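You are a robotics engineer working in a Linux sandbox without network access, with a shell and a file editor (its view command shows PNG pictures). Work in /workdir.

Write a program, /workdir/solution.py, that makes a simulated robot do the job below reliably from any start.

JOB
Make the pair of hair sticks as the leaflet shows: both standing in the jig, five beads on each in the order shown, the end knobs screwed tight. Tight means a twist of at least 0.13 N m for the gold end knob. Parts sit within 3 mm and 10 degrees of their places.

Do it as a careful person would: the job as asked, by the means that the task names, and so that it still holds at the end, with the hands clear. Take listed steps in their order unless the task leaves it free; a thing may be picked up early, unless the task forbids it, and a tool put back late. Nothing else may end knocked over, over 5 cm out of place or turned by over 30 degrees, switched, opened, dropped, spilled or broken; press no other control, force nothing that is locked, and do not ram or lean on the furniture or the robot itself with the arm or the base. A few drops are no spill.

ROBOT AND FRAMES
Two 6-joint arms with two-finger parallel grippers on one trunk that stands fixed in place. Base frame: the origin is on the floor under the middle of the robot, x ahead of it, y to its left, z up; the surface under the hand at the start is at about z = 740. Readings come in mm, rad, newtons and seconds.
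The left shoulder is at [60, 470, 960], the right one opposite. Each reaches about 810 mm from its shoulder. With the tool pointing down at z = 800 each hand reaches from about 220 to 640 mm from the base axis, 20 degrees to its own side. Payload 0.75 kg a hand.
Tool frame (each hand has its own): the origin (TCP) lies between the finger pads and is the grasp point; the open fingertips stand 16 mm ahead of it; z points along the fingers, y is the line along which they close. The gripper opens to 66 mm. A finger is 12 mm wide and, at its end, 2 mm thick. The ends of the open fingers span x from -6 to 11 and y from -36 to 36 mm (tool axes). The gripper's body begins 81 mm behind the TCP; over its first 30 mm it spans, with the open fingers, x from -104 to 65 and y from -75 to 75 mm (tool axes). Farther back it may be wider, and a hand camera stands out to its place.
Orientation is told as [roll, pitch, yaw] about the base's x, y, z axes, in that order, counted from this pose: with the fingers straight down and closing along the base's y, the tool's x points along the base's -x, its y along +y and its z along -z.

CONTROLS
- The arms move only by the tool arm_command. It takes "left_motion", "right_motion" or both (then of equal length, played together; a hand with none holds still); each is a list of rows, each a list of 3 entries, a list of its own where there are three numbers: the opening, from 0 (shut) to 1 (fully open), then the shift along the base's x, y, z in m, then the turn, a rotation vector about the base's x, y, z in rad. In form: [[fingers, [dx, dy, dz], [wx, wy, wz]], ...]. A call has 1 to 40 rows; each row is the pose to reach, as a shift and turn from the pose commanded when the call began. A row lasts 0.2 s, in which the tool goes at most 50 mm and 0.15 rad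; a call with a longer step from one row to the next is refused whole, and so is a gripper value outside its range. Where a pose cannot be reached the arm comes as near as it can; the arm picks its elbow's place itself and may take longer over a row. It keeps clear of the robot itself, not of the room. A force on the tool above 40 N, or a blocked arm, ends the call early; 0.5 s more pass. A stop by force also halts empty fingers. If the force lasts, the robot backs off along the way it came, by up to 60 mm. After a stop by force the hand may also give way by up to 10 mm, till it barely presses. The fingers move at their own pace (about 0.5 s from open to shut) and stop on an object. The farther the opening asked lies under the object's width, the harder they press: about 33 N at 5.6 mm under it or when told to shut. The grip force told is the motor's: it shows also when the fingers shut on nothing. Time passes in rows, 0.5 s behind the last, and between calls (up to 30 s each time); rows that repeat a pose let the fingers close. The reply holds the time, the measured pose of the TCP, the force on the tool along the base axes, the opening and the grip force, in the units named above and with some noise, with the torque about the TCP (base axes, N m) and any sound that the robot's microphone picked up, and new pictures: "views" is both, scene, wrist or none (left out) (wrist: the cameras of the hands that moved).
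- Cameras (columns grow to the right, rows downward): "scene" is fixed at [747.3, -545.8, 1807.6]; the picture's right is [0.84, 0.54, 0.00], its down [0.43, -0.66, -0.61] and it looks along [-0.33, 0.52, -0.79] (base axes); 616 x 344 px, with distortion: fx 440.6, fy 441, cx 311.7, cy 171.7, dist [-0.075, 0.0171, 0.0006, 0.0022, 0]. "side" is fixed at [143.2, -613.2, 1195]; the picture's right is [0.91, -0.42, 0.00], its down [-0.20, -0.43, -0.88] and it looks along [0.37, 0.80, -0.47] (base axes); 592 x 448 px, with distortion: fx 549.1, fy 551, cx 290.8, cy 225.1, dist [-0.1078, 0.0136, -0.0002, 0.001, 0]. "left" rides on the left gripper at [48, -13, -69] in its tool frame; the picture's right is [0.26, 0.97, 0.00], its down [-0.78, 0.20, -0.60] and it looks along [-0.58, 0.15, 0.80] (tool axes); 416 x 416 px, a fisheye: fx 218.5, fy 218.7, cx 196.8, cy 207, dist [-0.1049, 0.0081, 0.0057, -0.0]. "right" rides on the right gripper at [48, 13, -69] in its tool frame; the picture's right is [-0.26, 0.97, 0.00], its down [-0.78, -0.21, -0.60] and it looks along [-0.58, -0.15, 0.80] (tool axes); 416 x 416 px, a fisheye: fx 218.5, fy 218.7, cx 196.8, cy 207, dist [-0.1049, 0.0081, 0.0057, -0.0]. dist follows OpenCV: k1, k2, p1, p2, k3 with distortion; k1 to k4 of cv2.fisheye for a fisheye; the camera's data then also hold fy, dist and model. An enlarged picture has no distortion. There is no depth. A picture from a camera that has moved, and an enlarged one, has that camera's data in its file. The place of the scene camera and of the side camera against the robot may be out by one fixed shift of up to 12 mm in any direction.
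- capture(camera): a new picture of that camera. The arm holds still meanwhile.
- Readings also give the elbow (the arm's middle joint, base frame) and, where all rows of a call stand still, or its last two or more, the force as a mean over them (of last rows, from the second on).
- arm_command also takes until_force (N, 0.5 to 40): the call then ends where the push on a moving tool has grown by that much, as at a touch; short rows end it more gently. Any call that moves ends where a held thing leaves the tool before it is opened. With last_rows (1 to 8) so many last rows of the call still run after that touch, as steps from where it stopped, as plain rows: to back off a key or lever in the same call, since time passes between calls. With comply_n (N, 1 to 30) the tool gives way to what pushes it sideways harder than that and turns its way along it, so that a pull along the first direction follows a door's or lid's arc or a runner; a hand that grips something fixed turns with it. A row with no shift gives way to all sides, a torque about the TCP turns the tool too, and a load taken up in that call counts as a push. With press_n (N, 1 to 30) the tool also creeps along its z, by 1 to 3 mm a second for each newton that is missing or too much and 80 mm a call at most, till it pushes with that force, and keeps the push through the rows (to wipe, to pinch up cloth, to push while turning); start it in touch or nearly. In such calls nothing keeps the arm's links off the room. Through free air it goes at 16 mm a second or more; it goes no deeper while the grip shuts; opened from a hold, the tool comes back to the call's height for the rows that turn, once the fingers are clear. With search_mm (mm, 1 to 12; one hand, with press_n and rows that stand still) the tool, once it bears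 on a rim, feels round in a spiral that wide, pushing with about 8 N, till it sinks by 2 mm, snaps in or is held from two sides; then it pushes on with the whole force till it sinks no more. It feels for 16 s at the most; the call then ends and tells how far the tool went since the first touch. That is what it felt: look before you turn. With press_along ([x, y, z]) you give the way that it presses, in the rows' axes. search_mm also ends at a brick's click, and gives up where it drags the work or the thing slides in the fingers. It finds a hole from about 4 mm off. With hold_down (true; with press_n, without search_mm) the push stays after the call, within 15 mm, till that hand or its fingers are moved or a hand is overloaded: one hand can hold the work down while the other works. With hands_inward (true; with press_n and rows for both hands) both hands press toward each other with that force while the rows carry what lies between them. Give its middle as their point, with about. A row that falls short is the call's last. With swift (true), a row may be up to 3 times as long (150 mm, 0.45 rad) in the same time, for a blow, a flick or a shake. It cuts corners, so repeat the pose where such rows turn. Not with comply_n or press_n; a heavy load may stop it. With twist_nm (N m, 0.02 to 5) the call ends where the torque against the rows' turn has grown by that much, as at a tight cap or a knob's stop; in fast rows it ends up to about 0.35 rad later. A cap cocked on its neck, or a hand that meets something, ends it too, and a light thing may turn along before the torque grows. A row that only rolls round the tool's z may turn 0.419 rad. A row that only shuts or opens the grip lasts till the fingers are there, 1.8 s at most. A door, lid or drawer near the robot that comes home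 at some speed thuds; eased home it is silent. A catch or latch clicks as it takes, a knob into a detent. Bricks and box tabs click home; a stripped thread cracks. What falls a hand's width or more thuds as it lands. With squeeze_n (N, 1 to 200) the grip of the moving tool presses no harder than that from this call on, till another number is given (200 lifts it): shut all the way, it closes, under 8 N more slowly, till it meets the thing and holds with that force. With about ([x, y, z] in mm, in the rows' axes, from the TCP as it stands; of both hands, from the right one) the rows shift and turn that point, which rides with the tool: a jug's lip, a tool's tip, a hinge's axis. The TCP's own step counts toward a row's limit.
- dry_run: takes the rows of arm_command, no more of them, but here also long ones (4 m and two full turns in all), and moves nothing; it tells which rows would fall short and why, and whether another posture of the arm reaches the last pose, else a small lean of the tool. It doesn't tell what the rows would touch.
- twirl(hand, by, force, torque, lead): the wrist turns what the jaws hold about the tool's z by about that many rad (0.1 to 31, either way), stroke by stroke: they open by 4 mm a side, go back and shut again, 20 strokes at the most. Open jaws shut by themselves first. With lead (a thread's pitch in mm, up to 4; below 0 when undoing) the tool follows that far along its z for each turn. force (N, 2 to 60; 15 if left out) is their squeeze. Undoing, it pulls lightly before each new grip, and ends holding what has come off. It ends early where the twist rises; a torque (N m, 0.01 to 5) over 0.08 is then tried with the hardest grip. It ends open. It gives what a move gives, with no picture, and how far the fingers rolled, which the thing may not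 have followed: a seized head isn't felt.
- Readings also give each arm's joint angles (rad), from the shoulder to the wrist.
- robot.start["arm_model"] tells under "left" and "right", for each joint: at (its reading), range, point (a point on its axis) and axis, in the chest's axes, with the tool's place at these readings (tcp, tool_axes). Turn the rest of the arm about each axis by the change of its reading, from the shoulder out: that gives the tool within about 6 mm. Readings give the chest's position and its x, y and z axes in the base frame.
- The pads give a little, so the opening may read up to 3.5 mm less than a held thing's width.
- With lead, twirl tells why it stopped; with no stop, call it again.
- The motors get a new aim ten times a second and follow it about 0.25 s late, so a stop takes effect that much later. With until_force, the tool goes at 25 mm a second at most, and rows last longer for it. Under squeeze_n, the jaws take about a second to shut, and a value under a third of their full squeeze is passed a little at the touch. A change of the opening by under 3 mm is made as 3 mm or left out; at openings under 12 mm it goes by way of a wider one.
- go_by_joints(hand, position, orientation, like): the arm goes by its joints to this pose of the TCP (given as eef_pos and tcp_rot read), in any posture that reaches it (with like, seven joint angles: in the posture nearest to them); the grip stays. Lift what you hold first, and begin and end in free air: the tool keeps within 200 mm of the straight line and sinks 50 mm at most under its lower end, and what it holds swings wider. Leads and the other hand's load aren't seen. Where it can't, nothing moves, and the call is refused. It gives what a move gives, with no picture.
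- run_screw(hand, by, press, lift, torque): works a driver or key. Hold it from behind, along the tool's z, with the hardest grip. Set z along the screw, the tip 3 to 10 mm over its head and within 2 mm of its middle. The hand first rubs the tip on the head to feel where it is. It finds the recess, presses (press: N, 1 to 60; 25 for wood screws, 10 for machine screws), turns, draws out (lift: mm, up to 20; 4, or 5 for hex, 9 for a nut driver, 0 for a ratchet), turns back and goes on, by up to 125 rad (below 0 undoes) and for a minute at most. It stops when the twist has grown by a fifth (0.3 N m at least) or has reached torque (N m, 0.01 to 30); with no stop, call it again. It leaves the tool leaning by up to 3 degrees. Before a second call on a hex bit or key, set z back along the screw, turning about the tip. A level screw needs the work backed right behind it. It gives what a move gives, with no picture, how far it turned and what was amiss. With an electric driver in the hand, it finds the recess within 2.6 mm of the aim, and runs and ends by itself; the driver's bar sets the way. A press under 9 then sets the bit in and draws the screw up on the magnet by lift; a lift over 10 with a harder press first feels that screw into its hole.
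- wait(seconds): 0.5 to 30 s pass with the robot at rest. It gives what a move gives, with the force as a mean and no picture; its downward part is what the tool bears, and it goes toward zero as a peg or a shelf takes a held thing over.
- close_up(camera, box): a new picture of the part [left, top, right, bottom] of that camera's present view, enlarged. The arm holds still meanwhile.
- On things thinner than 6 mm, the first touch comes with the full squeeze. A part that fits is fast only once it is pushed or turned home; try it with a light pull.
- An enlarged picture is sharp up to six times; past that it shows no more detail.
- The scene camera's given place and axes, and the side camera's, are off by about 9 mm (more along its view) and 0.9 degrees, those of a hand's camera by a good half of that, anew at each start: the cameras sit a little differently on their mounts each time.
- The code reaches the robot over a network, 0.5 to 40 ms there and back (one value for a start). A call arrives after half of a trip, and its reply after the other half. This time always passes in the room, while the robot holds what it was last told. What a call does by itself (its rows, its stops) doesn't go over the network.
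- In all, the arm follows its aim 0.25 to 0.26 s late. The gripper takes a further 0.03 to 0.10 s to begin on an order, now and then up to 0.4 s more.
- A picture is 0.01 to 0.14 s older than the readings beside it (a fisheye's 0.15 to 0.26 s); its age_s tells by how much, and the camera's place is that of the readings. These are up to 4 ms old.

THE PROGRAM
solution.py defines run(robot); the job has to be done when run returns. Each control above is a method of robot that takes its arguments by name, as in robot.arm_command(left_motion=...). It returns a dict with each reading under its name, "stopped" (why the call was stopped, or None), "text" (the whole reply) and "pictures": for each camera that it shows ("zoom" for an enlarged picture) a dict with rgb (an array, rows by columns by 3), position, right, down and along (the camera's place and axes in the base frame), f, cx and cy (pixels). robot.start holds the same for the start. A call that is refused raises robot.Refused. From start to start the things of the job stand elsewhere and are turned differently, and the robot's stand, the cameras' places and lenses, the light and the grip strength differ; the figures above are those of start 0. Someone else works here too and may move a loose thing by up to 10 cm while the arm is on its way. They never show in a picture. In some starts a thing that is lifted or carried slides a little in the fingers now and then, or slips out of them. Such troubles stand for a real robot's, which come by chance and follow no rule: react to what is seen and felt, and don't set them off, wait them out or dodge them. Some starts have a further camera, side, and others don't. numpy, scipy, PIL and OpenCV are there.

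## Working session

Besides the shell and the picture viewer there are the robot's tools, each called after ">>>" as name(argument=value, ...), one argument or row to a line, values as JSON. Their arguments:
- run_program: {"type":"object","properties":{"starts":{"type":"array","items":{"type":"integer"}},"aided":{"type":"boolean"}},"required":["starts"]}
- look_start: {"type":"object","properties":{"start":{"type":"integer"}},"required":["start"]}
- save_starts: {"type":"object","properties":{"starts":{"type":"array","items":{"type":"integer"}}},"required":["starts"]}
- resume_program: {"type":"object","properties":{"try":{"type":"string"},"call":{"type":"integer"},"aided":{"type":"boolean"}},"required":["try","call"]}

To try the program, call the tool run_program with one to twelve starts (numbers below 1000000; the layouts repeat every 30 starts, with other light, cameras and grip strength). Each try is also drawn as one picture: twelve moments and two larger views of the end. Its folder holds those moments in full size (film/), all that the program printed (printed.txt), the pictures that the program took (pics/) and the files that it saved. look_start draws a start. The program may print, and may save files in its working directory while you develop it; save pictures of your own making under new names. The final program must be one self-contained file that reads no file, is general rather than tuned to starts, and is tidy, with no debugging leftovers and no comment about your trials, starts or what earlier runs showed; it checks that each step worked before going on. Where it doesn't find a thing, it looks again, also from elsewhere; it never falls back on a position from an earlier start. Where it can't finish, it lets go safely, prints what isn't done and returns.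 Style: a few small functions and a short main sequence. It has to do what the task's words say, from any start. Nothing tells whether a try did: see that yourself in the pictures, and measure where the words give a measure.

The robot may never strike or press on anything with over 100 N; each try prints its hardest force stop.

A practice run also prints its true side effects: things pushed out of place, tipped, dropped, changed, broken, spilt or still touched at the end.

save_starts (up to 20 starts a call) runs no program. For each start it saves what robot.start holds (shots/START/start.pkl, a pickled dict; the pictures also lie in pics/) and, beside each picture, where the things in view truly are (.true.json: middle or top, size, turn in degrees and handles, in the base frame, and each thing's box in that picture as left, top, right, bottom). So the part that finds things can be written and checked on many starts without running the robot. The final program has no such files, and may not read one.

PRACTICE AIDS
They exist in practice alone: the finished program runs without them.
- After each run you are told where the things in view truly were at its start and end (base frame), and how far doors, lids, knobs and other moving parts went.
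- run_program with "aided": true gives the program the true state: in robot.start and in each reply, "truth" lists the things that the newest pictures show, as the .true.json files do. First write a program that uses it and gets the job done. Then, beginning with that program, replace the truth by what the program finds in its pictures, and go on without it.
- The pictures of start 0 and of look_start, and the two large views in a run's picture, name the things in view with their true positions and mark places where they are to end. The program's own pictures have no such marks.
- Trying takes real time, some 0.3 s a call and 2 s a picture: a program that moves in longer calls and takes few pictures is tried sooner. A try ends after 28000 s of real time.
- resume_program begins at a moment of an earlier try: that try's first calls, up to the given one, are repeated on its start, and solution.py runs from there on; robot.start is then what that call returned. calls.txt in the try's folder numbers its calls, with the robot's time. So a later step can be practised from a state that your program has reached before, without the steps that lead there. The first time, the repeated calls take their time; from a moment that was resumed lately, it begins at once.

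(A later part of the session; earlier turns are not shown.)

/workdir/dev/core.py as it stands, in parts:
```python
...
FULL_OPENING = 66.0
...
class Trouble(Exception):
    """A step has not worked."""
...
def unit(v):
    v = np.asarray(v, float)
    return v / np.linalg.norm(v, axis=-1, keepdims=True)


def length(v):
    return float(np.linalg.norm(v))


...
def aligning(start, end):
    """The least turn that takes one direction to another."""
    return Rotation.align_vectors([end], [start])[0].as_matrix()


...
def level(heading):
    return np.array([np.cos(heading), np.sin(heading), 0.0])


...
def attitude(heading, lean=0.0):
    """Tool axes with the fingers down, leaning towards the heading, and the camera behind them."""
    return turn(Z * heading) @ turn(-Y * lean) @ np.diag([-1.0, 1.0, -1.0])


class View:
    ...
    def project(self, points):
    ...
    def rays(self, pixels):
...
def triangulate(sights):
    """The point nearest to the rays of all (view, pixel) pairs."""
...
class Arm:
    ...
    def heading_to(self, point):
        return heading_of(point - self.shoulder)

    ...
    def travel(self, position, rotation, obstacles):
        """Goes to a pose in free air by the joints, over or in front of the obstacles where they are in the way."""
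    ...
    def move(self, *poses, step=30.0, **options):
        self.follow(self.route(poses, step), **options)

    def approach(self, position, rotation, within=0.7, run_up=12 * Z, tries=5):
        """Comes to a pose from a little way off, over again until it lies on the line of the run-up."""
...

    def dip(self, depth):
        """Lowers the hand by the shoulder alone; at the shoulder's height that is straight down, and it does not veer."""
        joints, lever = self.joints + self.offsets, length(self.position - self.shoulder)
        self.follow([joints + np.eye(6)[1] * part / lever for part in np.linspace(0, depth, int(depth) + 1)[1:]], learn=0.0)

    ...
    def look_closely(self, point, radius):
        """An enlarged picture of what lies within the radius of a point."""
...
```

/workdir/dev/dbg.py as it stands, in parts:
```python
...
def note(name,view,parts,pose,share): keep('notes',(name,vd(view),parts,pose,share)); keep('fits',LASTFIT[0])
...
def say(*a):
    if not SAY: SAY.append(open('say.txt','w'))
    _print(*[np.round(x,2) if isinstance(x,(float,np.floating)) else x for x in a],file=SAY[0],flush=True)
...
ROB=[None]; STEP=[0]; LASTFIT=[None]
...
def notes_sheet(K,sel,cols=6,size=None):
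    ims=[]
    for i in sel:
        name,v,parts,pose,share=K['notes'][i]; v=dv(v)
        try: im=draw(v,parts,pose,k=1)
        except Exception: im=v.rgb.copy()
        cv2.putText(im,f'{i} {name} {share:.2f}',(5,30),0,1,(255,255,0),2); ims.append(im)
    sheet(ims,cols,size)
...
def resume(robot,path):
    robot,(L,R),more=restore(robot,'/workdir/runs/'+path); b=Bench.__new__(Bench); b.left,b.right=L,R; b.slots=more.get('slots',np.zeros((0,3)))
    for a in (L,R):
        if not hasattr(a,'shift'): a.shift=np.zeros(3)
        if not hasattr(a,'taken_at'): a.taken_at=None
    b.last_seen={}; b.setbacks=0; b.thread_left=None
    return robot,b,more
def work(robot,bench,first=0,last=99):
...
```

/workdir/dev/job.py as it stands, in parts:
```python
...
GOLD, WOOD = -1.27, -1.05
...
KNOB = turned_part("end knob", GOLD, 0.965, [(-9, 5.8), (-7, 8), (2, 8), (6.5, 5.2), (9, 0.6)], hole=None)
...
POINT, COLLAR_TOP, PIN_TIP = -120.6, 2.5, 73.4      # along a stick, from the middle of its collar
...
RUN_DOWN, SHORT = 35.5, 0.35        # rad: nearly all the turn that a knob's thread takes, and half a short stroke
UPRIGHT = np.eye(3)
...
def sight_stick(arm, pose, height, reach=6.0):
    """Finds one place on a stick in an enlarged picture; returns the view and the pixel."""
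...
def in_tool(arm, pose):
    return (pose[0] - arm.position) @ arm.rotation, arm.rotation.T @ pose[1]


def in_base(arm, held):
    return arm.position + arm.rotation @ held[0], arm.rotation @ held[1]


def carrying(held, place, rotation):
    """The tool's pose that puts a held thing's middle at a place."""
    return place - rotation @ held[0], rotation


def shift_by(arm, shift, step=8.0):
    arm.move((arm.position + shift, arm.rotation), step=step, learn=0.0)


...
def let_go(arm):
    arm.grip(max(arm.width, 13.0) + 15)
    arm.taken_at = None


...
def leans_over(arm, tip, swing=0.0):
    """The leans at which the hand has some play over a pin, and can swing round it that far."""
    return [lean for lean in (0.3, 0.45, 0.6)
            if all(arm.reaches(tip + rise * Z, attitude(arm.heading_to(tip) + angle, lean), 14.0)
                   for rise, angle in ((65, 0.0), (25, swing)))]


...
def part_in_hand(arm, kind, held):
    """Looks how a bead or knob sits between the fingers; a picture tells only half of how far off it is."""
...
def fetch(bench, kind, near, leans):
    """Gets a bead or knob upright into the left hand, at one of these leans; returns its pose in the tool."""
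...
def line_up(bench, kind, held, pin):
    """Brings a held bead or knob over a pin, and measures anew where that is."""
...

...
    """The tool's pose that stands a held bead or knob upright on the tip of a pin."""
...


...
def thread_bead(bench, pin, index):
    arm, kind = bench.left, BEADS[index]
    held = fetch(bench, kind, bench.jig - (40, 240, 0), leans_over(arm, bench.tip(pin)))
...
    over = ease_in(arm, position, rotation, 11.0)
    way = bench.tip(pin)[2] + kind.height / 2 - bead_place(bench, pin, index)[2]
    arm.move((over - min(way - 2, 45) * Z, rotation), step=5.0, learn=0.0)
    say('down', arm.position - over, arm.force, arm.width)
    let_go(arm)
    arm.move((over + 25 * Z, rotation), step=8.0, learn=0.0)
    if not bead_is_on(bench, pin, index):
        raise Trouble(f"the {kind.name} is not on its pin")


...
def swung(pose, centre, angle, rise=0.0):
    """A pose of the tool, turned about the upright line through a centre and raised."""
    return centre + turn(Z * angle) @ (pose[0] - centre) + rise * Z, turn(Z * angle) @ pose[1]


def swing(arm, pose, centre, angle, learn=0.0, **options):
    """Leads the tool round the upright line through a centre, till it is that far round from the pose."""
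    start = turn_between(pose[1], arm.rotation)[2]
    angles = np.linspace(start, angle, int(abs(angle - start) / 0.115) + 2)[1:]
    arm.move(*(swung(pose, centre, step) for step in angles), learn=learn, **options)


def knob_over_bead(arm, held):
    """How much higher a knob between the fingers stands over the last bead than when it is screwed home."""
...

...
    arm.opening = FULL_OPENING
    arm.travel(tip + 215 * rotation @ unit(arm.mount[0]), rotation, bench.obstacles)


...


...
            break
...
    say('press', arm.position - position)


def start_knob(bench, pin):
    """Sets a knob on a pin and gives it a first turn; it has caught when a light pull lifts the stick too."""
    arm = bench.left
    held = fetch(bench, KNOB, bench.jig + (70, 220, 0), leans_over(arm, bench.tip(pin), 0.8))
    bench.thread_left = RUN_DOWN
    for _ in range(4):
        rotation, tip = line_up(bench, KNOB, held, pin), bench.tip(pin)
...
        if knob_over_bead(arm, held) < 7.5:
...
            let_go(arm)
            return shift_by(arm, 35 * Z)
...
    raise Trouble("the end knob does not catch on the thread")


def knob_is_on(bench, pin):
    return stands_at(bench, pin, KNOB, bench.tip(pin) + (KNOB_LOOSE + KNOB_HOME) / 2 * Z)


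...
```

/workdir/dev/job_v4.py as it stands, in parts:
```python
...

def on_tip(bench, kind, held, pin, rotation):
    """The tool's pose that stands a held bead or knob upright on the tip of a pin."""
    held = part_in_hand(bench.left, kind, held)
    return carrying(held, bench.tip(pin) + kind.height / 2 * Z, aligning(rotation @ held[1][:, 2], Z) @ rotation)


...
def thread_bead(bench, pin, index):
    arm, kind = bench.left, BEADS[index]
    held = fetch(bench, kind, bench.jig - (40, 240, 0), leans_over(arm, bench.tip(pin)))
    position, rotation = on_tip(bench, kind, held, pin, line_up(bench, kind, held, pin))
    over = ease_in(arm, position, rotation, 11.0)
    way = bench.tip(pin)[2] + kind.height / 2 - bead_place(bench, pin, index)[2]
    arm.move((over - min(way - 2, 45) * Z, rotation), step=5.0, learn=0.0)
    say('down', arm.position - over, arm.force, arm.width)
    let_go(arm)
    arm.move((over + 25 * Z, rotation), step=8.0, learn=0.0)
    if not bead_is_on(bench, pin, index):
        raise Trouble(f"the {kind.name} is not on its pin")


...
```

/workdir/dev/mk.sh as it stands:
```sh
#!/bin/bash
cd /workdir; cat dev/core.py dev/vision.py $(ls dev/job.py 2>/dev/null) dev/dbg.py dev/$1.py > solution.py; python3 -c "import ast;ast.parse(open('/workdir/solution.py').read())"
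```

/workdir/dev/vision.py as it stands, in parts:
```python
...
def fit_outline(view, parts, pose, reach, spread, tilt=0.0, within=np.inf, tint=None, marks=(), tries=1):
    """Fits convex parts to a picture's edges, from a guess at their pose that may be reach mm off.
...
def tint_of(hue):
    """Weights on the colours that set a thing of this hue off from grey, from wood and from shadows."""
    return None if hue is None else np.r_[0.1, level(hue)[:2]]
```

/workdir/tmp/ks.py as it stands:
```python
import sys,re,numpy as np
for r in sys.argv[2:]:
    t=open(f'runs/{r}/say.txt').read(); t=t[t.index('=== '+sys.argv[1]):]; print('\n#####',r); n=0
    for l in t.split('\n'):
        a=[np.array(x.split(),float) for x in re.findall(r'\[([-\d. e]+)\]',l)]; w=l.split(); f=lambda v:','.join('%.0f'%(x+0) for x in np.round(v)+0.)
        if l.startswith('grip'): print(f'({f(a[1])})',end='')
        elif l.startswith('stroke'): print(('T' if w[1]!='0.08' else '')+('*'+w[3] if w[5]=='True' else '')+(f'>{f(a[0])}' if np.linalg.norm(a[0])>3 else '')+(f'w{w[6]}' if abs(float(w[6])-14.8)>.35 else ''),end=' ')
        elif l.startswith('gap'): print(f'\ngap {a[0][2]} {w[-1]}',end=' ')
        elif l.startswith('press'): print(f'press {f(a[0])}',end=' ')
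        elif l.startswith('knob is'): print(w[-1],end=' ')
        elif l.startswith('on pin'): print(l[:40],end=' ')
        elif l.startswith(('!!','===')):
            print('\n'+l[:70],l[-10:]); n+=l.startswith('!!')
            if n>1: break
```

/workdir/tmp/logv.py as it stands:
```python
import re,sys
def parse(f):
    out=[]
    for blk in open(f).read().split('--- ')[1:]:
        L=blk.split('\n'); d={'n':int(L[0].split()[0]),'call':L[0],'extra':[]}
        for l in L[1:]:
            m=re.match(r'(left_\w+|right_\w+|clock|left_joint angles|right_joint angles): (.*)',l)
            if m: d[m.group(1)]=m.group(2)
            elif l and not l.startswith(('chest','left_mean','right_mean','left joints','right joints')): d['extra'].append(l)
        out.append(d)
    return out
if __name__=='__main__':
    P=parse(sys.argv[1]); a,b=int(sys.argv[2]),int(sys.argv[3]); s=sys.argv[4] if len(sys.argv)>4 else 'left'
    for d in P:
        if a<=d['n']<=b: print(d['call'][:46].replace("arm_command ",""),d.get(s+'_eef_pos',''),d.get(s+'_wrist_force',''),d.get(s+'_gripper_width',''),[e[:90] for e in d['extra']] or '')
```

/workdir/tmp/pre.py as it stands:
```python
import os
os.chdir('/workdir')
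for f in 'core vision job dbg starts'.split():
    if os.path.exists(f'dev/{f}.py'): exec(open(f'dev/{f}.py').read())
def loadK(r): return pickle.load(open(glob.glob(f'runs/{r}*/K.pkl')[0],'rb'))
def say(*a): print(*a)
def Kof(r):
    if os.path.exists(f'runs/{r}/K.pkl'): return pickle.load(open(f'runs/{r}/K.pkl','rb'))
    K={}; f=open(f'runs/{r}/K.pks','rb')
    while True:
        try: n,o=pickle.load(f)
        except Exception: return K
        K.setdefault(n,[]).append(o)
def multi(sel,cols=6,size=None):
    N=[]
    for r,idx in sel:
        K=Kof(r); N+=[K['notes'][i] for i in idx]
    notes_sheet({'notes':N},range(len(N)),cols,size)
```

```bash
cd /workdir; python3 - <<'E'
s=open('dev/core.py').read()
a=s.index('    def settle('); b=s.index('    def dip(')
s=s[:a]+s[b:]
open('dev/core.py','w').write(s)
s=open('dev/job.py').read()
s=s.replace('''def on_tip(bench, kind, held, pin, rotation):
    """The tool's pose that stands a held bead or knob upright on the tip of a pin."""
    held = part_in_hand(bench.left, kind, held)
    return carrying(held, bench.tip(pin) + kind.height / 2 * Z, aligning(rotation @ held[1][:, 2], Z) @ rotation)
''','''def on_tip(kind, held, tip, rotation):
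    """The tool's pose that stands a held bead or knob upright on the tip of a pin."""
    return carrying(held, tip + kind.height / 2 * Z, aligning(rotation @ held[1][:, 2], Z) @ rotation)
''')
s=s.replace('''    position, rotation = on_tip(bench, kind, held, pin, line_up(bench, kind, held, pin))
''','''    rotation = line_up(bench, kind, held, pin)
    position, rotation = on_tip(kind, part_in_hand(arm, kind, held), bench.tip(pin), rotation)
''')
a=s.index('def start_knob('); b=s.index('def knob_is_on(')
s=s[:a]+'''def watch(bench, tip):
    """Stands the right hand where its camera sees the tip of a pin past the left hand's fingers."""
    arm, rotation = bench.right, attitude(bench.left.heading_to(tip) + 2.1, 0.55)
    arm.opening = FULL_OPENING
    arm.travel(tip + 215 * rotation @ unit(arm.mount[0]), rotation, bench.obstacles)


def knob_in_hand(bench, held, tip):
    """How a knob sits in the left hand, from where the cameras of both hands see it against the tip of a pin."""
    (place, axes), sights = in_base(bench.left, part_in_hand(bench.left, KNOB, held)), []
    for arm, tint in ((bench.left, None), (bench.right, tint_of(GOLD))):
        view, pixel = sight_stick(arm, (tip - PIN_TIP * Z, UPRIGHT), PIN_TIP, 9.0)
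        error = view.origin + view.rays(pixel) * length(tip - view.origin) - tip
        view = arm.look_closely(place + error, 18)
        (seen, _), share = fit_outline(view, KNOB.body, (place + error, axes), 4.0, 3.0, tint=tint, tries=3)
        note('knob', view, KNOB.body, (seen, axes), share)
        if share < 0.3:
            raise Trouble(f"the {arm.side} camera does not see the end knob over its pin")
        sights.append((view, view.project(seen)))
        view.origin = view.origin - error
    say('stereo', triangulate(sights) - place, error, round(share, 2))
    return in_tool(bench.left, (triangulate(sights), axes))


def set_on_tip(arm, position, axes):
    """Presses a knob on a pin, well centred: a pin that is jerked aside throws its beads about."""
    for _ in range(6):
        arm.approach(position + 4 * Z, axes, within=0.5)
        arm.dip(max(1.0, arm.position[2] - position[2] - 1.2))
        say('poised', arm.position - position)
        if length((arm.position - position)[:2]) < 0.7:
            break
    arm.dip(max(1.0, arm.position[2] - position[2] + 4.5))
    say('press', arm.position - position)


def start_knob(bench, pin):
    """Sets a knob on a pin and gives it a first turn; it has caught when a light pull lifts the stick too."""
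    arm = bench.left
    held = fetch(bench, KNOB, bench.jig + (70, 220, 0), leans_over(arm, bench.tip(pin), 0.8))
    bench.thread_left = RUN_DOWN
    for _ in range(4):
        rotation, tip = line_up(bench, KNOB, held, pin), bench.tip(pin)
        watch(bench, tip)
        held = knob_in_hand(bench, held, tip)
        position, axes = on_tip(KNOB, held, tip, rotation)
        set_on_tip(arm, position, axes)
        pressing = position - 4.5 * Z, axes
        swing(arm, pressing, tip, -0.8)
        arm.move(swung(pressing, tip, -0.8, 16.0), step=3.0, learn=0.0)
        if knob_over_bead(arm, held) < 7.5:
            arm.move(swung(pressing, tip, -0.8, 1.5), step=3.0, learn=0.0)
            let_go(arm)
            return shift_by(arm, 35 * Z)
        arm.move(swung(pressing, tip, 0.0, 25.0))
    raise Trouble("the end knob does not catch on the thread")


'''+s[b:]
open('dev/job.py','w').write(s)
E
cat > dev/e32.py <<'E'
def state(arm,tip):
    r=arm.robot.capture(camera='left')
    T=[t for t in r['truth'] if length((np.array(t['centre'])-tip)[:2])<30 and t['centre'][2]>800]
    T.sort(key=lambda t:t['centre'][2])
    return np.array([t['centre'] for t in T]),np.array([[v for k,v in t.items() if 'turn' in k or 'yaw' in k][0] for t in T])
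def main(robot):
    robot,bench,_=resume(robot,'044_start95/ck_13.pkl'); ROB[0]=robot
    arm=bench.left; rng=np.random.default_rng(1)
    held = fetch(bench, KNOB, bench.jig + (70, 220, 0), leans_over(arm, bench.tip(0), 0.8))
    for pin in (0,1):
      for off in (0,0,1,1,1,1.5,1.5,1.5,2,2,2):
        rotation, tip = line_up(bench, KNOB, held, pin), bench.tip(pin)
        watch(bench, tip); held = knob_in_hand(bench, held, tip)
        position, axes = on_tip(KNOB, held, tip, rotation); d=off*level(rng.uniform(0,6.3))
        c0,y0=state(arm,tip)
        set_on_tip(arm, position+d, axes); p=arm.position-position
        c1,y1=state(arm,tip)
        shift_by(arm,22*Z,step=3.0)
        c2,y2=state(arm,tip)
        if len(c1)!=7 or len(c0)!=7 or len(c2)!=7: say('R',len(c1)); break
        zig=np.ptp((c1-c0)[1:6,:2],axis=0)
        say('R',off,p,'knob z',c1[6,2],'purple moved',(c1-c0)[5,:2],'zig',zig,'yaw',(y1-y0)[1:6],'stick lifted',c2[0,2]-c0[0,2])
        if zig.max()>3 or c2[0,2]-c0[0,2]>3: return
E
dev/mk.sh e32
```

```text
(no output)
```

>>> resume_program(
  try="044_start95",
  call=725,
  aided=true,
)

```text
start 95: the program ran to its end; ended at 1657 s after 45 calls; force stops 0; side effects: finial is still touched; picture: runs/054_start95/film.png
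truly, at the start (base frame, mm): brown hair stick middle [388.0, 302.0, 764.0], turned 0.0 degrees; gold spacer bead middle [483.0, -215.0, 748.0], turned -88.0 degrees; pink barrel bead middle [429.0, -125.0, 751.0], turned -88.0 degrees; white pearl bead middle [534.0, -258.0, 752.0], turned -88.0 degrees; teal faceted bead middle [481.0, -169.0, 751.0], turned -88.0 degrees; purple drum bead middle [434.0, -262.0, 749.0], turned -88.0 degrees; brown hair stick middle [436.0, 302.0, 764.0], turned 0.0 degrees; gold spacer bead middle [529.0, -121.0, 748.0], turned -88.0 degrees; pink barrel bead middle [484.0, -260.0, 751.0], turned -88.0 degrees; white pearl bead middle [431.0, -171.0, 752.0], turned -88.0 degrees; teal faceted bead middle [433.0, -217.0, 751.0], turned -88.0 degrees; purple drum bead middle [531.0, -167.0, 749.0], turned -88.0 degrees; gold end knob middle [542.0, 324.0, 757.0], turned -90.0 degrees; gold end knob middle [534.0, 249.0, 755.0], turned 17.0 degrees; orange barrel bead middle [479.0, -123.0, 751.0], turned -88.0 degrees; bead tray middle [482.0, -192.0, 744.0], turned -88.0 degrees
truly, at the end (base frame, mm): brown hair stick middle [472.0, 120.0, 841.0], turned 90.0 degrees; gold spacer bead middle [473.0, 120.0, 871.0], turned 74.0 degrees; pink barrel bead middle [474.0, 39.0, 905.0], turned -75.0 degrees; white pearl bead middle [474.0, 38.0, 920.0], turned -54.0 degrees; teal faceted bead middle [474.0, 39.0, 935.0], turned -57.0 degrees; purple drum bead middle [474.0, 39.0, 948.0], turned 54.0 degrees; brown hair stick middle [473.0, 39.0, 863.0], turned 90.0 degrees; gold spacer bead middle [473.0, 39.0, 894.0], turned -103.0 degrees; pink barrel bead middle [472.0, 119.0, 883.0], turned -39.0 degrees; white pearl bead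 middle [472.0, 119.0, 898.0], turned -70.0 degrees; teal faceted bead middle [473.0, 120.0, 913.0], turned -81.0 degrees; purple drum bead middle [473.0, 120.0, 925.0], turned -79.0 degrees; gold end knob middle [475.0, 39.0, 967.0], turned 138.0 degrees; gold end knob middle [534.0, 249.0, 755.0], turned 17.0 degrees; orange barrel bead middle [479.0, -123.0, 751.0], turned -88.0 degrees; bead tray middle [482.0, -192.0, 744.0], turned -88.0 degrees
```

```bash
cd /workdir; grep '^R\|^stereo\|^poised' $(ls -d runs/* | tail -1)/say.txt | cut -c1-170
```

```text
stereo [ 0.67 -0.61 -0.55] [-0.48 -0.35 -1.12] 0.64
poised [-0.11 -0.06  0.7 ]
R 0 [ 1.55  0.23 -3.01] knob z 945.0 purple moved [1. 0.] zig [1. 1.] yaw [  3.   8.   7.  -3. 101.] stick lifted 22.0
```

```bash
cd /workdir; cat > dev/e32.py <<'E'
def state(arm,tip):
    r=arm.robot.capture(camera='left')
    T=[t for t in r['truth'] if length((np.array(t['centre'])-tip)[:2])<30 and t['centre'][2]>800]
    T.sort(key=lambda t:t['centre'][2])
    return np.array([t['centre'] for t in T]),np.array([[v for k,v in t.items() if 'turn' in k or 'yaw' in k][0] for t in T])
def main(robot):
    robot,bench,_=resume(robot,'044_start95/ck_13.pkl'); ROB[0]=robot
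    arm=bench.left; rng=np.random.default_rng(1)
    held = fetch(bench, KNOB, bench.jig + (70, 220, 0), leans_over(arm, bench.tip(0), 0.8))
    for pin in (0,1):
      for off in (0,0,0,0,0,1,1,1,1,1,1.7,1.7,1.7,2.3,2.3):
        rotation, tip = line_up(bench, KNOB, held, pin), bench.tip(pin)
        watch(bench, tip); held = knob_in_hand(bench, held, tip)
        position, axes = on_tip(KNOB, held, tip, rotation); d=off*level(rng.uniform(0,6.3))
        c0,y0=state(arm,tip)
        set_on_tip(arm, position+d, axes); p=arm.position-position
        c1,y1=state(arm,tip)
        pressing=position-2*Z,axes
        swing(arm,pressing,tip,0.8); arm.move(swung(pressing,tip,0.8,22.0),step=3.0,learn=0.0)
        c2,y2=state(arm,tip)
        if len(c1)!=7 or len(c0)!=7 or len(c2)!=7: say('R',len(c1)); break
        zig=np.ptp((c1-c0)[1:6,:2],axis=0)
        say('R',off,d[:2],p,'knob z',c1[6,2],'purple moved',(c1-c0)[5,:2],'zig',zig,'yaw',(y1-y0)[1:6],'lifted',c2[0,2]-c0[0,2])
        if c2[0,2]-c0[0,2]>3: return
        if zig.max()>3: break
      shift_by(arm,25*Z)
E
dev/mk.sh e32
```

```text
(no output)
```

>>> resume_program(
  try="044_start95",
  call=725,
  aided=true,
)

```text
start 95: the program crashed; ended at 1745 s after 95 calls; force stops 0; side effects: finial is still touched; picture: runs/055_start95/film.png
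truly, at the start (base frame, mm): brown hair stick middle [388.0, 302.0, 764.0], turned 0.0 degrees; gold spacer bead middle [483.0, -215.0, 748.0], turned -88.0 degrees; pink barrel bead middle [429.0, -125.0, 751.0], turned -88.0 degrees; white pearl bead middle [534.0, -258.0, 752.0], turned -88.0 degrees; teal faceted bead middle [481.0, -169.0, 751.0], turned -88.0 degrees; purple drum bead middle [434.0, -262.0, 749.0], turned -88.0 degrees; brown hair stick middle [436.0, 302.0, 764.0], turned 0.0 degrees; gold spacer bead middle [529.0, -121.0, 748.0], turned -88.0 degrees; pink barrel bead middle [484.0, -260.0, 751.0], turned -88.0 degrees; white pearl bead middle [431.0, -171.0, 752.0], turned -88.0 degrees; teal faceted bead middle [433.0, -217.0, 751.0], turned -88.0 degrees; purple drum bead middle [531.0, -167.0, 749.0], turned -88.0 degrees; gold end knob middle [542.0, 324.0, 757.0], turned -90.0 degrees; gold end knob middle [534.0, 249.0, 755.0], turned 17.0 degrees; orange barrel bead middle [479.0, -123.0, 751.0], turned -88.0 degrees; bead tray middle [482.0, -192.0, 744.0], turned -88.0 degrees
truly, at the end (base frame, mm): brown hair stick middle [472.0, 120.0, 841.0], turned 90.0 degrees; gold spacer bead middle [473.0, 120.0, 871.0], turned 74.0 degrees; pink barrel bead middle [474.0, 37.0, 883.0], turned -69.0 degrees; white pearl bead middle [475.0, 37.0, 898.0], turned -34.0 degrees; teal faceted bead middle [475.0, 37.0, 913.0], turned -41.0 degrees; purple drum bead middle [475.0, 36.0, 925.0], turned -17.0 degrees; brown hair stick middle [473.0, 39.0, 841.0], turned 90.0 degrees; gold spacer bead middle [474.0, 38.0, 871.0], turned -99.0 degrees; pink barrel bead middle [472.0, 119.0, 883.0], turned -39.0 degrees; white pearl bead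 middle [472.0, 119.0, 898.0], turned -70.0 degrees; teal faceted bead middle [473.0, 120.0, 913.0], turned -81.0 degrees; purple drum bead middle [473.0, 120.0, 925.0], turned -79.0 degrees; gold end knob middle [476.0, 36.0, 945.0], turned 65.0 degrees; gold end knob middle [534.0, 249.0, 755.0], turned 17.0 degrees; orange barrel bead middle [479.0, -123.0, 751.0], turned -88.0 degrees; bead tray middle [482.0, -192.0, 744.0], turned -88.0 degrees
Traceback (most recent call last):
  File "solution.py", line 1619, in run
    try: main(robot)
         ~~~~^^^^^^^
  File "solution.py", line 1688, in main
    swing(arm,pressing,tip,0.8); arm.move(swung(pressing,tip,0.8,22.0),step=3.0,learn=0.0)
    ~~~~~^^^^^^^^^^^^^^^^^^^^^^
  File "solution.py", line 1360, in swing
    arm.move(*(swung(pose, centre, step) for step in angles), learn=learn, **options)
    ~~~~~~~~^^^^^^^^^^^^^^^^^^^^^^^^^^^^^^^^^^^^^^^^^^^^^^^^^^^^^^^^^^^^^^^^^^^^^^^^^
  File "solution.py", line 330, in move
    self.follow(self.route(poses, step), **options)
    ~~~~~~~~~~~^^^^^^^^^^^^^^^^^^^^^^^^^^^^^^^^^^^^
  File "solution.py", line 266, in follow
    self.send(aims + [aims[-1]] * 2 + [self.aim_for(path[-1], np.zeros(6))] * 3, **options)
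    ~~~~~~~~~^^^^^^^^^^^^^^^^^^^^^^^^^^^^^^^^^^^^^^^^^^^^^^^^^^^^^^^^^^^^^^^^^^^^^^^^^^^^^^
  File "solution.py", line 258, in send
    raise Trouble(f"the {self.side} arm was stopped: {self.reply['stopped'] or 'out of reach'}")
<run_path>.Trouble: the left arm was stopped: stopped in row 8 (left hand): the held thing left the tool; the commanded pose is now the measured one
```

```bash
cd /workdir; grep '^R' $(ls -d runs/* | tail -1)/say.txt | cut -c1-170;  grep -c '^poised' $(ls -d runs/* | tail -1)/say.txt
```

```text
R 0 [-0. -0.] [ 1.42 -0.6  -2.28] knob z 945.0 purple moved [ 1. -2.] zig [2. 1.] yaw [ 5.  9. 22.  8. 24.] lifted 0.0
R 0 [ 0. -0.] [ 0.03  0.7  -1.97] knob z 945.0 purple moved [0. 0.] zig [0. 0.] yaw [-3. -3. -2. -2. -4.] lifted 0.0
3
```

```bash
cd /workdir; tail -12 runs/055_start95/say.txt | cut -c1-170; python3 tmp/logv.py runs/055_start95/log.txt 810 821 | cut -c1-200;  cat > tmp/t34.py <<'E'
exec(open('/workdir/tmp/pre.py').read())
K=Kof('055_start95'); n=len(K['notes']); idx=[i for i in range(n) if K['notes'][i][0] in ('knob','held')]
notes_sheet(K,idx[-9:],3,400)
E
python3 tmp/t34.py
```

```text
tip [477.44  44.01 938.19] [ 1.41 -1.56 -0.07] [0.06, 0.07, 0.07]
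held [ 0.47  0.97 12.68] [ 0.11  0.56 12.36] [-0.02 -0.03  1.  ] 0.72 14.5
stereo [ 1.54 -1.12 -0.85] [-0.93 -0.15 -1.18] 0.66
poised [-0.14 -0.08  0.04]
press [ 0.03  0.7  -1.97]
R 0 [ 0. -0.] [ 0.03  0.7  -1.97] knob z 945.0 purple moved [0. 0.] zig [0. 0.] yaw [-3. -3. -2. -2. -4.] lifted 0.0
tip [476.61  45.05 937.79] [-0.83  1.04 -0.4 ] [0.1, 0.13, 0.19]
held [-0.93  0.91 14.13] [-0.91  1.05 15.06] [0.02 0.01 1.  ] 0.71 14.5
stereo [-0.11 -0.79  0.43] [-1.    0.23 -0.54] 0.7
poised [-0.1   0.08  1.42]
press [ 0.3  -0.18 -0.7 ]
cpu 25.25
810 capture {'camera': 'left'}    ['taken']
811 {'left_motion': 6} [467.8, 49.4, 977.1] [0.9, 0.1, -1.5] 14.5 
812 {'left_motion': 9} [467.6, 49.2, 962.7] [-0.3, 0.4, -2.2] 14.5 
813 {'left_motion': 6} [467.6, 49.0, 979.2] [2.0, -2.6, 0.8] 14.5 
814 {'left_motion': 10} [466.3, 50.1, 966.2] [-2.2, 1.7, -1.8] 14.5 
815 {'left_motion': 6} [467.1, 49.4, 980.2] [-4.5, 3.2, -2.6] 14.5 
816 {'left_motion': 10} [467.3, 49.8, 966.2] [1.0, -0.3, 0.0] 14.5 
817 {'left_motion': 8} [466.9, 49.7, 962.8] [1.7, -1.3, -0.2] 14.5 
818 {'left_motion': 10} [467.4, 49.4, 960.7] [-0.2, -0.8, 0.5] 14.5 
819 capture {'camera': 'left'}    ['taken']
820 {'left_motion': 12} [461.9, 41.7, 962.9] [-0.1, -2.0, 4.3] 0.0 ['stopped in row 8 (left hand): the held thing left the tool; the commanded pose is now the ']
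```

View /workdir/tmp/m.png

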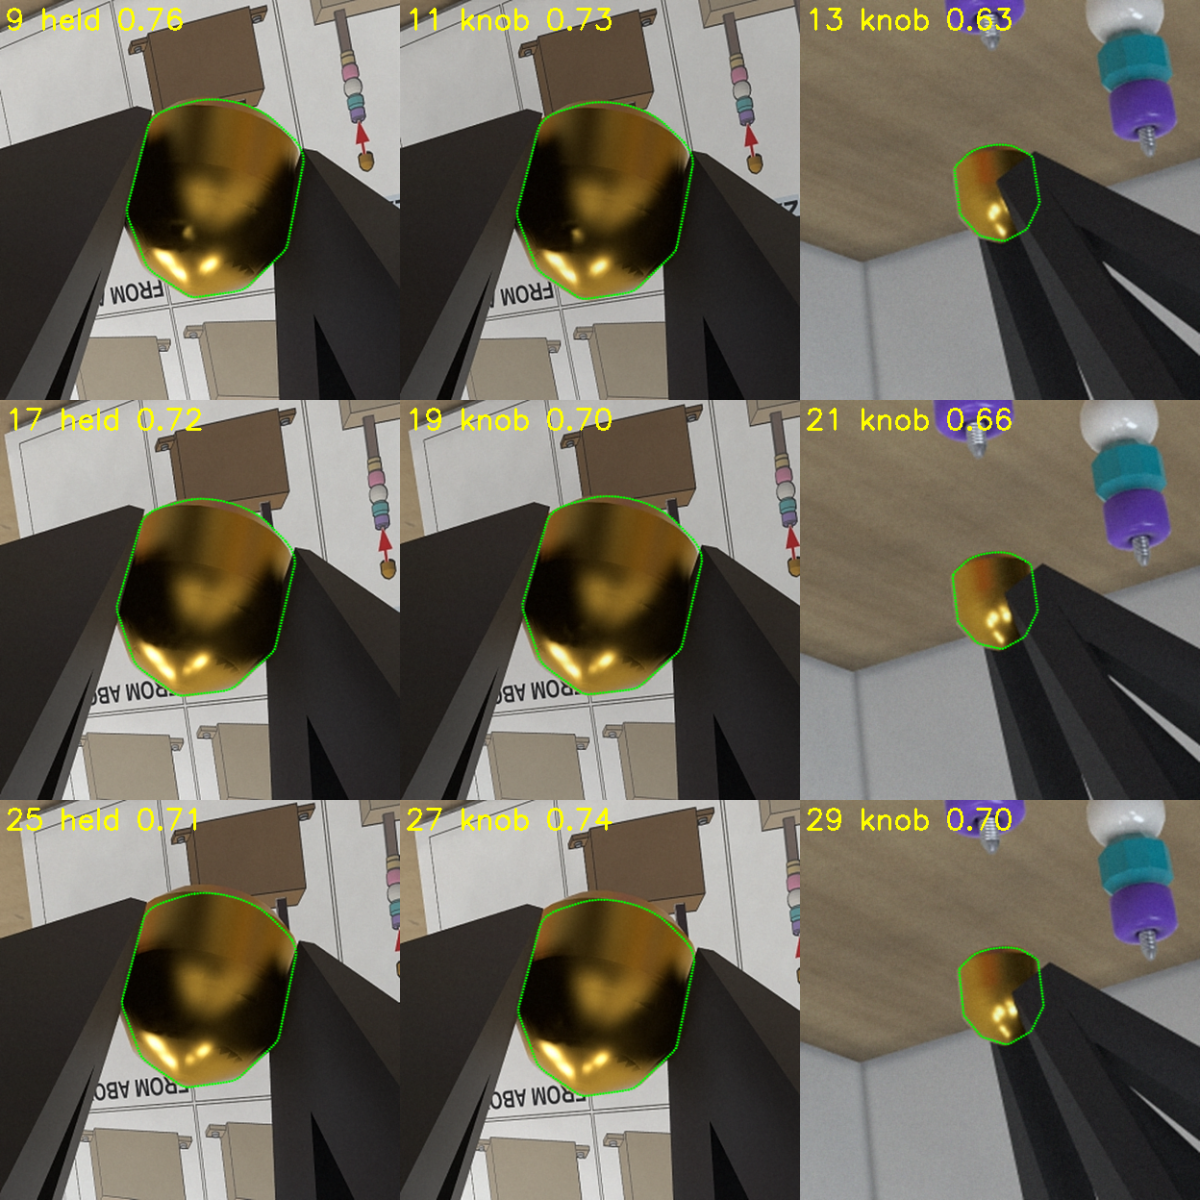

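```bash
cd /workdir; cat > dev/e33.py <<'E'
def main(robot):
    robot,bench,_=resume(robot,'044_start105/ck_13.pkl'); work(robot,bench,14)
E
dev/mk.sh e33
```

```text
(no output)
```

>>> resume_program(
  try="044_start105",
  call=685,
)

```text
start 105: the program ran to its end; ended at 2832 s after 557 calls; force stops 0; side effects: none; picture: runs/056_start105/film.png
truly, at the start (base frame, mm): brown hair stick middle [438.0, 302.0, 764.0], turned 0.0 degrees; gold spacer bead middle [458.0, -163.0, 748.0], turned -83.0 degrees; pink barrel bead middle [397.0, -78.0, 751.0], turned -83.0 degrees; white pearl bead middle [514.0, -202.0, 752.0], turned -83.0 degrees; teal faceted bead middle [452.0, -118.0, 751.0], turned -83.0 degrees; purple drum bead middle [415.0, -215.0, 749.0], turned -83.0 degrees; brown hair stick middle [486.0, 302.0, 764.0], turned 0.0 degrees; gold spacer bead middle [496.0, -65.0, 748.0], turned -83.0 degrees; pink barrel bead middle [464.0, -209.0, 751.0], turned -83.0 degrees; white pearl bead middle [403.0, -124.0, 752.0], turned -83.0 degrees; teal faceted bead middle [409.0, -170.0, 751.0], turned -83.0 degrees; purple drum bead middle [502.0, -111.0, 749.0], turned -83.0 degrees; gold end knob middle [592.0, 318.0, 757.0], turned -85.0 degrees; gold end knob middle [592.0, 276.0, 757.0], turned -90.0 degrees; orange barrel bead middle [447.0, -72.0, 751.0], turned -83.0 degrees; bead tray middle [455.0, -140.0, 744.0], turned -83.0 degrees
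truly, at the end (base frame, mm): brown hair stick middle [522.0, 40.0, 841.0], turned 89.0 degrees; gold spacer bead middle [521.0, 40.0, 871.0], turned 23.0 degrees; pink barrel bead middle [522.0, 120.0, 883.0], turned -89.0 degrees; white pearl bead middle [522.0, 120.0, 898.0], turned -90.0 degrees; teal faceted bead middle [520.0, 40.0, 913.0], turned -91.0 degrees; purple drum bead middle [522.0, 120.0, 925.0], turned -76.0 degrees; brown hair stick middle [522.0, 120.0, 841.0], turned 87.0 degrees; gold spacer bead middle [522.0, 120.0, 871.0], turned -142.0 degrees; pink barrel bead middle [520.0, 40.0, 883.0], turned -73.0 degrees; white pearl bead middle [520.0, 40.0, 898.0], turned -91.0 degrees; teal faceted bead middle [522.0, 120.0, 913.0], turned -131.0 degrees; purple drum bead middle [520.0, 40.0, 925.0], turned -113.0 degrees; gold end knob middle [523.0, 120.0, 941.0], turned 166.0 degrees; gold end knob middle [520.0, 40.0, 941.0], turned -39.0 degrees; bead tray middle [455.0, -140.0, 744.0], turned -83.0 degrees; green faceted bead middle [508.0, -157.0, 751.0], turned -83.0 degrees
15 END 2832.5
```

```bash
cd /workdir; R=$(ls runs | tail -1); grep '^stereo\|^poised' runs/$R/say.txt; python3 tmp/ks.py 14 $R; awk '/^=== 3/,0' runs/044_start104/say.txt | head -40 | cut -c1-170
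```

```text
stereo [ 1.55 -0.98 -0.87] [-0.67  0.08 -0.38] 0.63
poised [ 0.23 -0.96 -0.18]
poised [-0.19 -0.23 -0.62]
stereo [ 1.11 -0.72 -1.42] [-0.24 -0.42 -1.06] 0.67
poised [-0.24  1.49  1.38]
poised [0.1  0.38 1.88]

##### 056_start105

=== 14 screwing on the right end knob 0 685 0 ob 0 685 0
press 1,0,-2 
gap 3.87 0.75 on pin [ 0.7  -0.11  0.75] 0.82 [ 4.66   True (0,0,0)>1,1,3 (0,0,0) (0,0,-1) (0,0,0)>2,1,3 (0,0,-1)>2,2,4 (0,-1,-1) (0,-1,1) (0,0,1)>1,0,3 (0,-1,2) (0,1,-1) (0,0,1)>1,1,3 (0,0,1) (-1,0,-1) (0,0,2) (0,0,2) (-1,0,0) (0,0,-1) (0,-1,2) (-1,0,1)w14.4 (0,0,-2) (1,0,-2) (0,0,2) (0,0,1) (1,-1,0) (0,1,1) (0,0,-1)*0.12 (-1,1,-1)*0.14 (1,0,0)T*0.14 (0,0,-2)T*0.11 (0,0,1)T (-1,1,1)T (0,0,0)
gap 0.1 0.6 (0,-1,0)
gap -0.82 0.62 on pin [ 0.67  0.55 -3.1 ] 0.84 [ 4.67   True 
=== 15 screwing on the left end knob 2162.1 964 22 2.1 964 22
press 0,0,1 
gap 3.79 0.64 on pin [ 0.01 -0.08  1.37] 0.82 [ 4.6    True (0,1,-1) (0,0,1) (0,0,0) (0,0,1) (1,-1,-1) (1,0,0) (0,0,1)>-3,-1,1 (0,0,0) (0,0,2) (0,0,1) (1,0,0) (1,0,-1)>-3,-2,1 (1,-1,2) (-1,0,1) (1,-1,2)>0,-3,2 (2,-1,0) (-1,1,0) (0,0,-1) (0,-1,-1) (0,0,1) (0,0,0) (1,0,0) (-2,0,0) (1,0,1)w14.3 (1,0,0) (0,1,0)*0.12 (1,0,0)*0.19 (0,0,-1)T*0.13 (0,0,-2)T*0.2 (0,0,0)T*0.21 (0,0,1)T (0,-1,1)
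gap -1.13 0.57 (0,0,0)
gap -0.5 0.59 on pin [-0.18  0.99 -0.44] 0.92 [ 4.72   True 
!! END 2832.5 1242 43 .5 1242 43
=== 3 standing the left stick in the jig 285.7 138 27
slot [413.82 110.94 819.  ] [ 0.64  0.57 -0.17]
stick [380.63 270.16 764.55] [-0.02 -1.    0.01] 0.12 3
stick [380.44 269.4  764.58] [-0.02 -1.    0.  ] 0.08 3
stick [382.14 268.12 796.66] [-0.01 -1.   -0.03] 0.06 3
in hand [-28.21   1.52  -9.02] [-0.92  0.01 -0.4 ]
stick [417.6  109.65 970.54] [0.04 0.   1.  ] 0.09 3
in hand [-31.08   1.66  -6.41] [-0.93  0.01 -0.36]
stick [418.44 112.02 952.46] [0.07 0.01 1.  ] 0.32 3
in hand [-34.9    2.94  -3.74] [-0.95  0.03 -0.3 ]
slot [413.06 110.71 819.  ] held [-34.9    2.94  -3.74] [-0.95  0.03 -0.3 ]
ease [0. 0. 0.] [ 2.2  -2.48 16.35] [-2.   4.4 13.7] 9.7
ease [1.3 0.  0. ] [ 4.05 -0.78 14.82] [-1.1  4.7 15.4] 9.7
ease [-1.3 -0.   0. ] [ 3.38 -0.82 12.81] [ 0.9  4.5 15. ] 10.1
ease [-0.    1.3   0.04] [ 2.57 -0.92 11.27] [0.4 1.9 6.8] 9.4
ease [ 0.   -1.3  -0.04] [ 0.01  0.42 -0.04] [ 1.3 -1.7 -0.6] 9.4
down [ -0.06  -0.66 -66.69] [-0.2  0.7  0.2]
in slot [4.29 1.17 1.12] 0.45
!! Trying again: the stick does not stand in its slot. 229 46
in slot [4.12 1.31 1.36] 0.46
slot [416.95 112.22 817.65] [ 3.77  1.84 -1.52]
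stick [350.39 100.9  789.8 ] [ 0.9  -0.06  0.44] 0.12 3
!! Trying again: the left arm finds no free way to [325. 102. 839.]. 241 52
slot [413.32 110.92 819.24] [0.14 0.54 0.07]
stick [350.53 101.27 790.27] [ 0.89 -0.05  0.45] 0.15 3
!! Trying again: the left arm finds no free way to [326. 103. 840.]. 252 57
slot [416.91 112.23 817.5 ] [ 3.73  1.85 -1.67]
stick [350.14 100.86 789.57] [ 0.9  -0.06  0.44] 0.16 3
!! Trying again: the left arm finds no free way to [325. 103. 839.]. 263 62
slot [417.93 112.51 817.22] [ 4.75  2.13 -1.95]
stick [350.34  99.85 788.21] [ 0.9  -0.07  0.43] 0.34 3
!! Trying again: the left arm finds no free way to [325. 102. 838.]. 274 67
slot [422.25 113.87 815.27] [ 9.07  3.49 -3.9 ]
stick [350.45 101.62 789.98] [ 0.9  -0.06  0.44] 0.12 3
!! Trying again: the left arm finds no free way to [325. 103. 840.]. 285 72
slot [413.11 110.82 819.34] [-0.07  0.44  0.17]
stick [350.71 104.53 794.43] [0.87 0.01 0.5 ] 0.28 3
!! Trying again: the left arm finds no free way to [326. 104. 843.]. 296 77
!! FAILED standing the left stick in the jig 296 77
cpu 77.83
```

```bash
cd /workdir; python3 tmp/logv.py runs/044_start104/log.txt 160 228 | grep -v close_up | cut -c1-150; cat > tmp/t35.py <<'E'
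exec(open('/workdir/tmp/pre.py').read())
multi([('044_start104',list(range(35,47)))],6,310)
E
python3 tmp/t35.py
```

```text
160 {'left_motion': 9} [391.5, 300.0, 769.5] [-1.4, 0.9, -0.9] 29.5 
161 {'left_motion': 6} [391.4, 301.6, 779.5] [-0.7, -0.2, -2.3] 29.5 
162 {'left_motion': 9} [391.1, 300.6, 767.5] [0.3, -0.5, -0.5] 29.5 
163 {'left_motion': 3} [391.2, 300.6, 767.5] [3.2, -2.8, 0.8] 9.7 
164 {'left_motion': 10} [391.0, 301.4, 802.3] [-0.4, 1.3, -1.2] 9.7 
168 {'left_motion': 12} [391.5, 303.6, 932.8] [0.1, 0.6, -0.5] 9.7 
169 {'left_motion': 40} [377.7, 157.1, 949.0] [0.8, -1.7, 2.6] 9.7 
170 {'left_motion': 16} [343.5, 102.6, 955.3] [0.5, 0.3, -0.8] 9.7 
171 {'left_motion': 8} [413.1, 100.4, 944.4] [-0.9, 1.0, -1.1] 9.7 
175 {'left_motion': 6} [410.6, 100.8, 922.8] [0.9, -0.2, -0.7] 9.7 
180 {'left_motion': 6} [407.6, 99.0, 926.1] [0.2, -0.3, -1.0] 9.7 
181 {'left_motion': 10} [407.0, 100.3, 915.3] [0.9, 2.9, 1.1] 9.7 
182 {'left_motion': 6} [406.8, 100.3, 923.3] [-0.5, 2.3, -0.3] 9.7 
183 {'left_motion': 9} [407.4, 99.7, 915.5] [-1.0, 1.4, 0.6] 9.7 
184 {'left_motion': 6} [407.1, 99.3, 921.1] [1.3, -2.2, 0.2] 9.7 
185 {'left_motion': 8} [407.2, 98.0, 915.5] [0.7, -0.7, 3.0] 9.7 
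186 {'left_motion': 6} [406.9, 99.2, 921.1] [0.6, -3.6, -1.4] 9.7 
187 {'left_motion': 8} [407.2, 98.2, 915.3] [0.8, -1.0, 2.2] 9.7 
188 {'left_motion': 6} [406.3, 100.0, 919.0] [0.9, -2.3, -1.2] 9.7 
189 {'left_motion': 8} [407.1, 98.7, 915.4] [0.1, -0.3, 2.7] 9.7 
190 {'left_motion': 11} [409.0, 96.6, 915.1] [-2.0, 4.4, 13.7] 9.7 
191 {'left_motion': 6} [407.6, 100.9, 919.7] [0.7, 0.5, -2.2] 9.7 
192 {'left_motion': 8} [408.8, 99.4, 915.1] [-0.2, -0.6, 3.3] 9.7 
193 {'left_motion': 6} [407.7, 99.7, 918.3] [-0.9, 1.2, -1.1] 9.7 
194 {'left_motion': 7} [408.5, 98.6, 915.1] [1.1, -1.4, 4.9] 9.7 
195 {'left_motion': 6} [407.6, 100.5, 918.2] [1.2, -2.8, -1.2] 9.7 
196 {'left_motion': 7} [408.5, 99.1, 914.8] [-0.5, 0.1, 4.0] 9.7 
197 {'left_motion': 6} [407.5, 99.7, 917.6] [0.0, -1.7, -1.5] 9.7 
198 {'left_motion': 7} [408.6, 98.6, 914.7] [-0.4, 0.9, 4.6] 9.7 
199 {'left_motion': 6} [407.9, 100.1, 916.5] [0.7, -3.3, -0.5] 9.7 
200 {'left_motion': 7} [409.0, 98.8, 914.4] [-1.5, 0.4, 5.2] 9.7 
201 {'left_motion': 11} [412.2, 98.2, 913.5] [-1.1, 4.7, 15.4] 9.7 
202 {'left_motion': 6} [405.8, 101.8, 915.9] [0.4, 0.0, -0.7] 9.7 
203 {'left_motion': 7} [406.5, 99.7, 913.5] [-1.1, 0.1, 4.6] 9.7 
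204 {'left_motion': 6} [404.9, 99.4, 916.3] [2.1, -1.9, 0.2] 9.7 
205 {'left_motion': 7} [406.1, 98.6, 912.7] [1.2, -2.4, 5.1] 9.7 
206 {'left_motion': 10} [408.9, 98.2, 911.5] [0.9, 4.5, 15.0] 10.1 
207 {'left_motion': 6} [405.1, 103.4, 915.7] [-0.3, 1.2, -1.0] 9.7 
208 {'left_motion': 7} [405.7, 102.0, 904.5] [-0.2, 0.2, -0.2] 9.7 
209 {'left_motion': 6} [406.3, 100.9, 918.5] [1.0, -2.1, -1.8] 9.7 
210 {'left_motion': 7} [407.8, 99.8, 911.4] [-0.4, 0.5, 1.2] 9.7 
211 {'left_motion': 6} [406.3, 100.8, 919.7] [0.1, -0.7, -1.0] 9.7 
212 {'left_motion': 8} [406.4, 100.0, 910.4] [0.8, -0.7, -0.7] 9.7 
213 {'left_motion': 6} [406.9, 100.9, 920.6] [0.5, -1.0, -0.7] 9.7 
214 {'left_motion': 8} [406.5, 100.9, 909.3] [0.5, -1.1, -1.6] 9.7 
215 {'left_motion': 6} [406.7, 101.3, 921.4] [0.3, -1.9, -1.9] 9.7 
216 {'left_motion': 8} [407.3, 101.1, 911.2] [0.4, -2.4, -1.4] 9.7 
217 {'left_motion': 10} [409.4, 99.4, 910.0] [0.4, 1.9, 6.8] 9.4 
218 {'left_motion': 6} [405.4, 99.4, 922.1] [0.5, -0.1, -1.3] 9.4 
219 {'left_motion': 9} [406.3, 98.1, 910.3] [-0.5, 0.0, -0.4] 9.4 
220 {'left_motion': 6} [407.1, 99.6, 923.7] [0.8, -1.1, -1.3] 9.4 
221 {'left_motion': 9} [407.4, 98.4, 913.1] [0.5, -1.2, 0.3] 9.4 
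222 {'left_motion': 10} [407.0, 98.2, 898.5] [1.3, -1.7, -0.6] 9.4 
223 {'left_motion': 20} [406.4, 96.6, 840.5] [-0.2, 0.7, 0.2] 8.3 
224 {'left_motion': 3} [406.5, 96.5, 840.6] [-2.0, 1.3, 0.6] 28.4 
225 {'left_motion': 12} [362.3, 96.6, 858.8] [0.5, -0.7, -0.8] 28.4 
226 {'left_motion': 9} [348.0, 97.7, 919.3] [0.4, 0.6, -0.5] 28.4 
227 {'left_motion': 40} [328.8, 116.7, 975.4] [0.0, -0.2, -3.5] 32.4 
228 {'left_motion': 12} [420.9, 116.5, 981.9] [0.9, -2.0, 0.4] 32.4 
```

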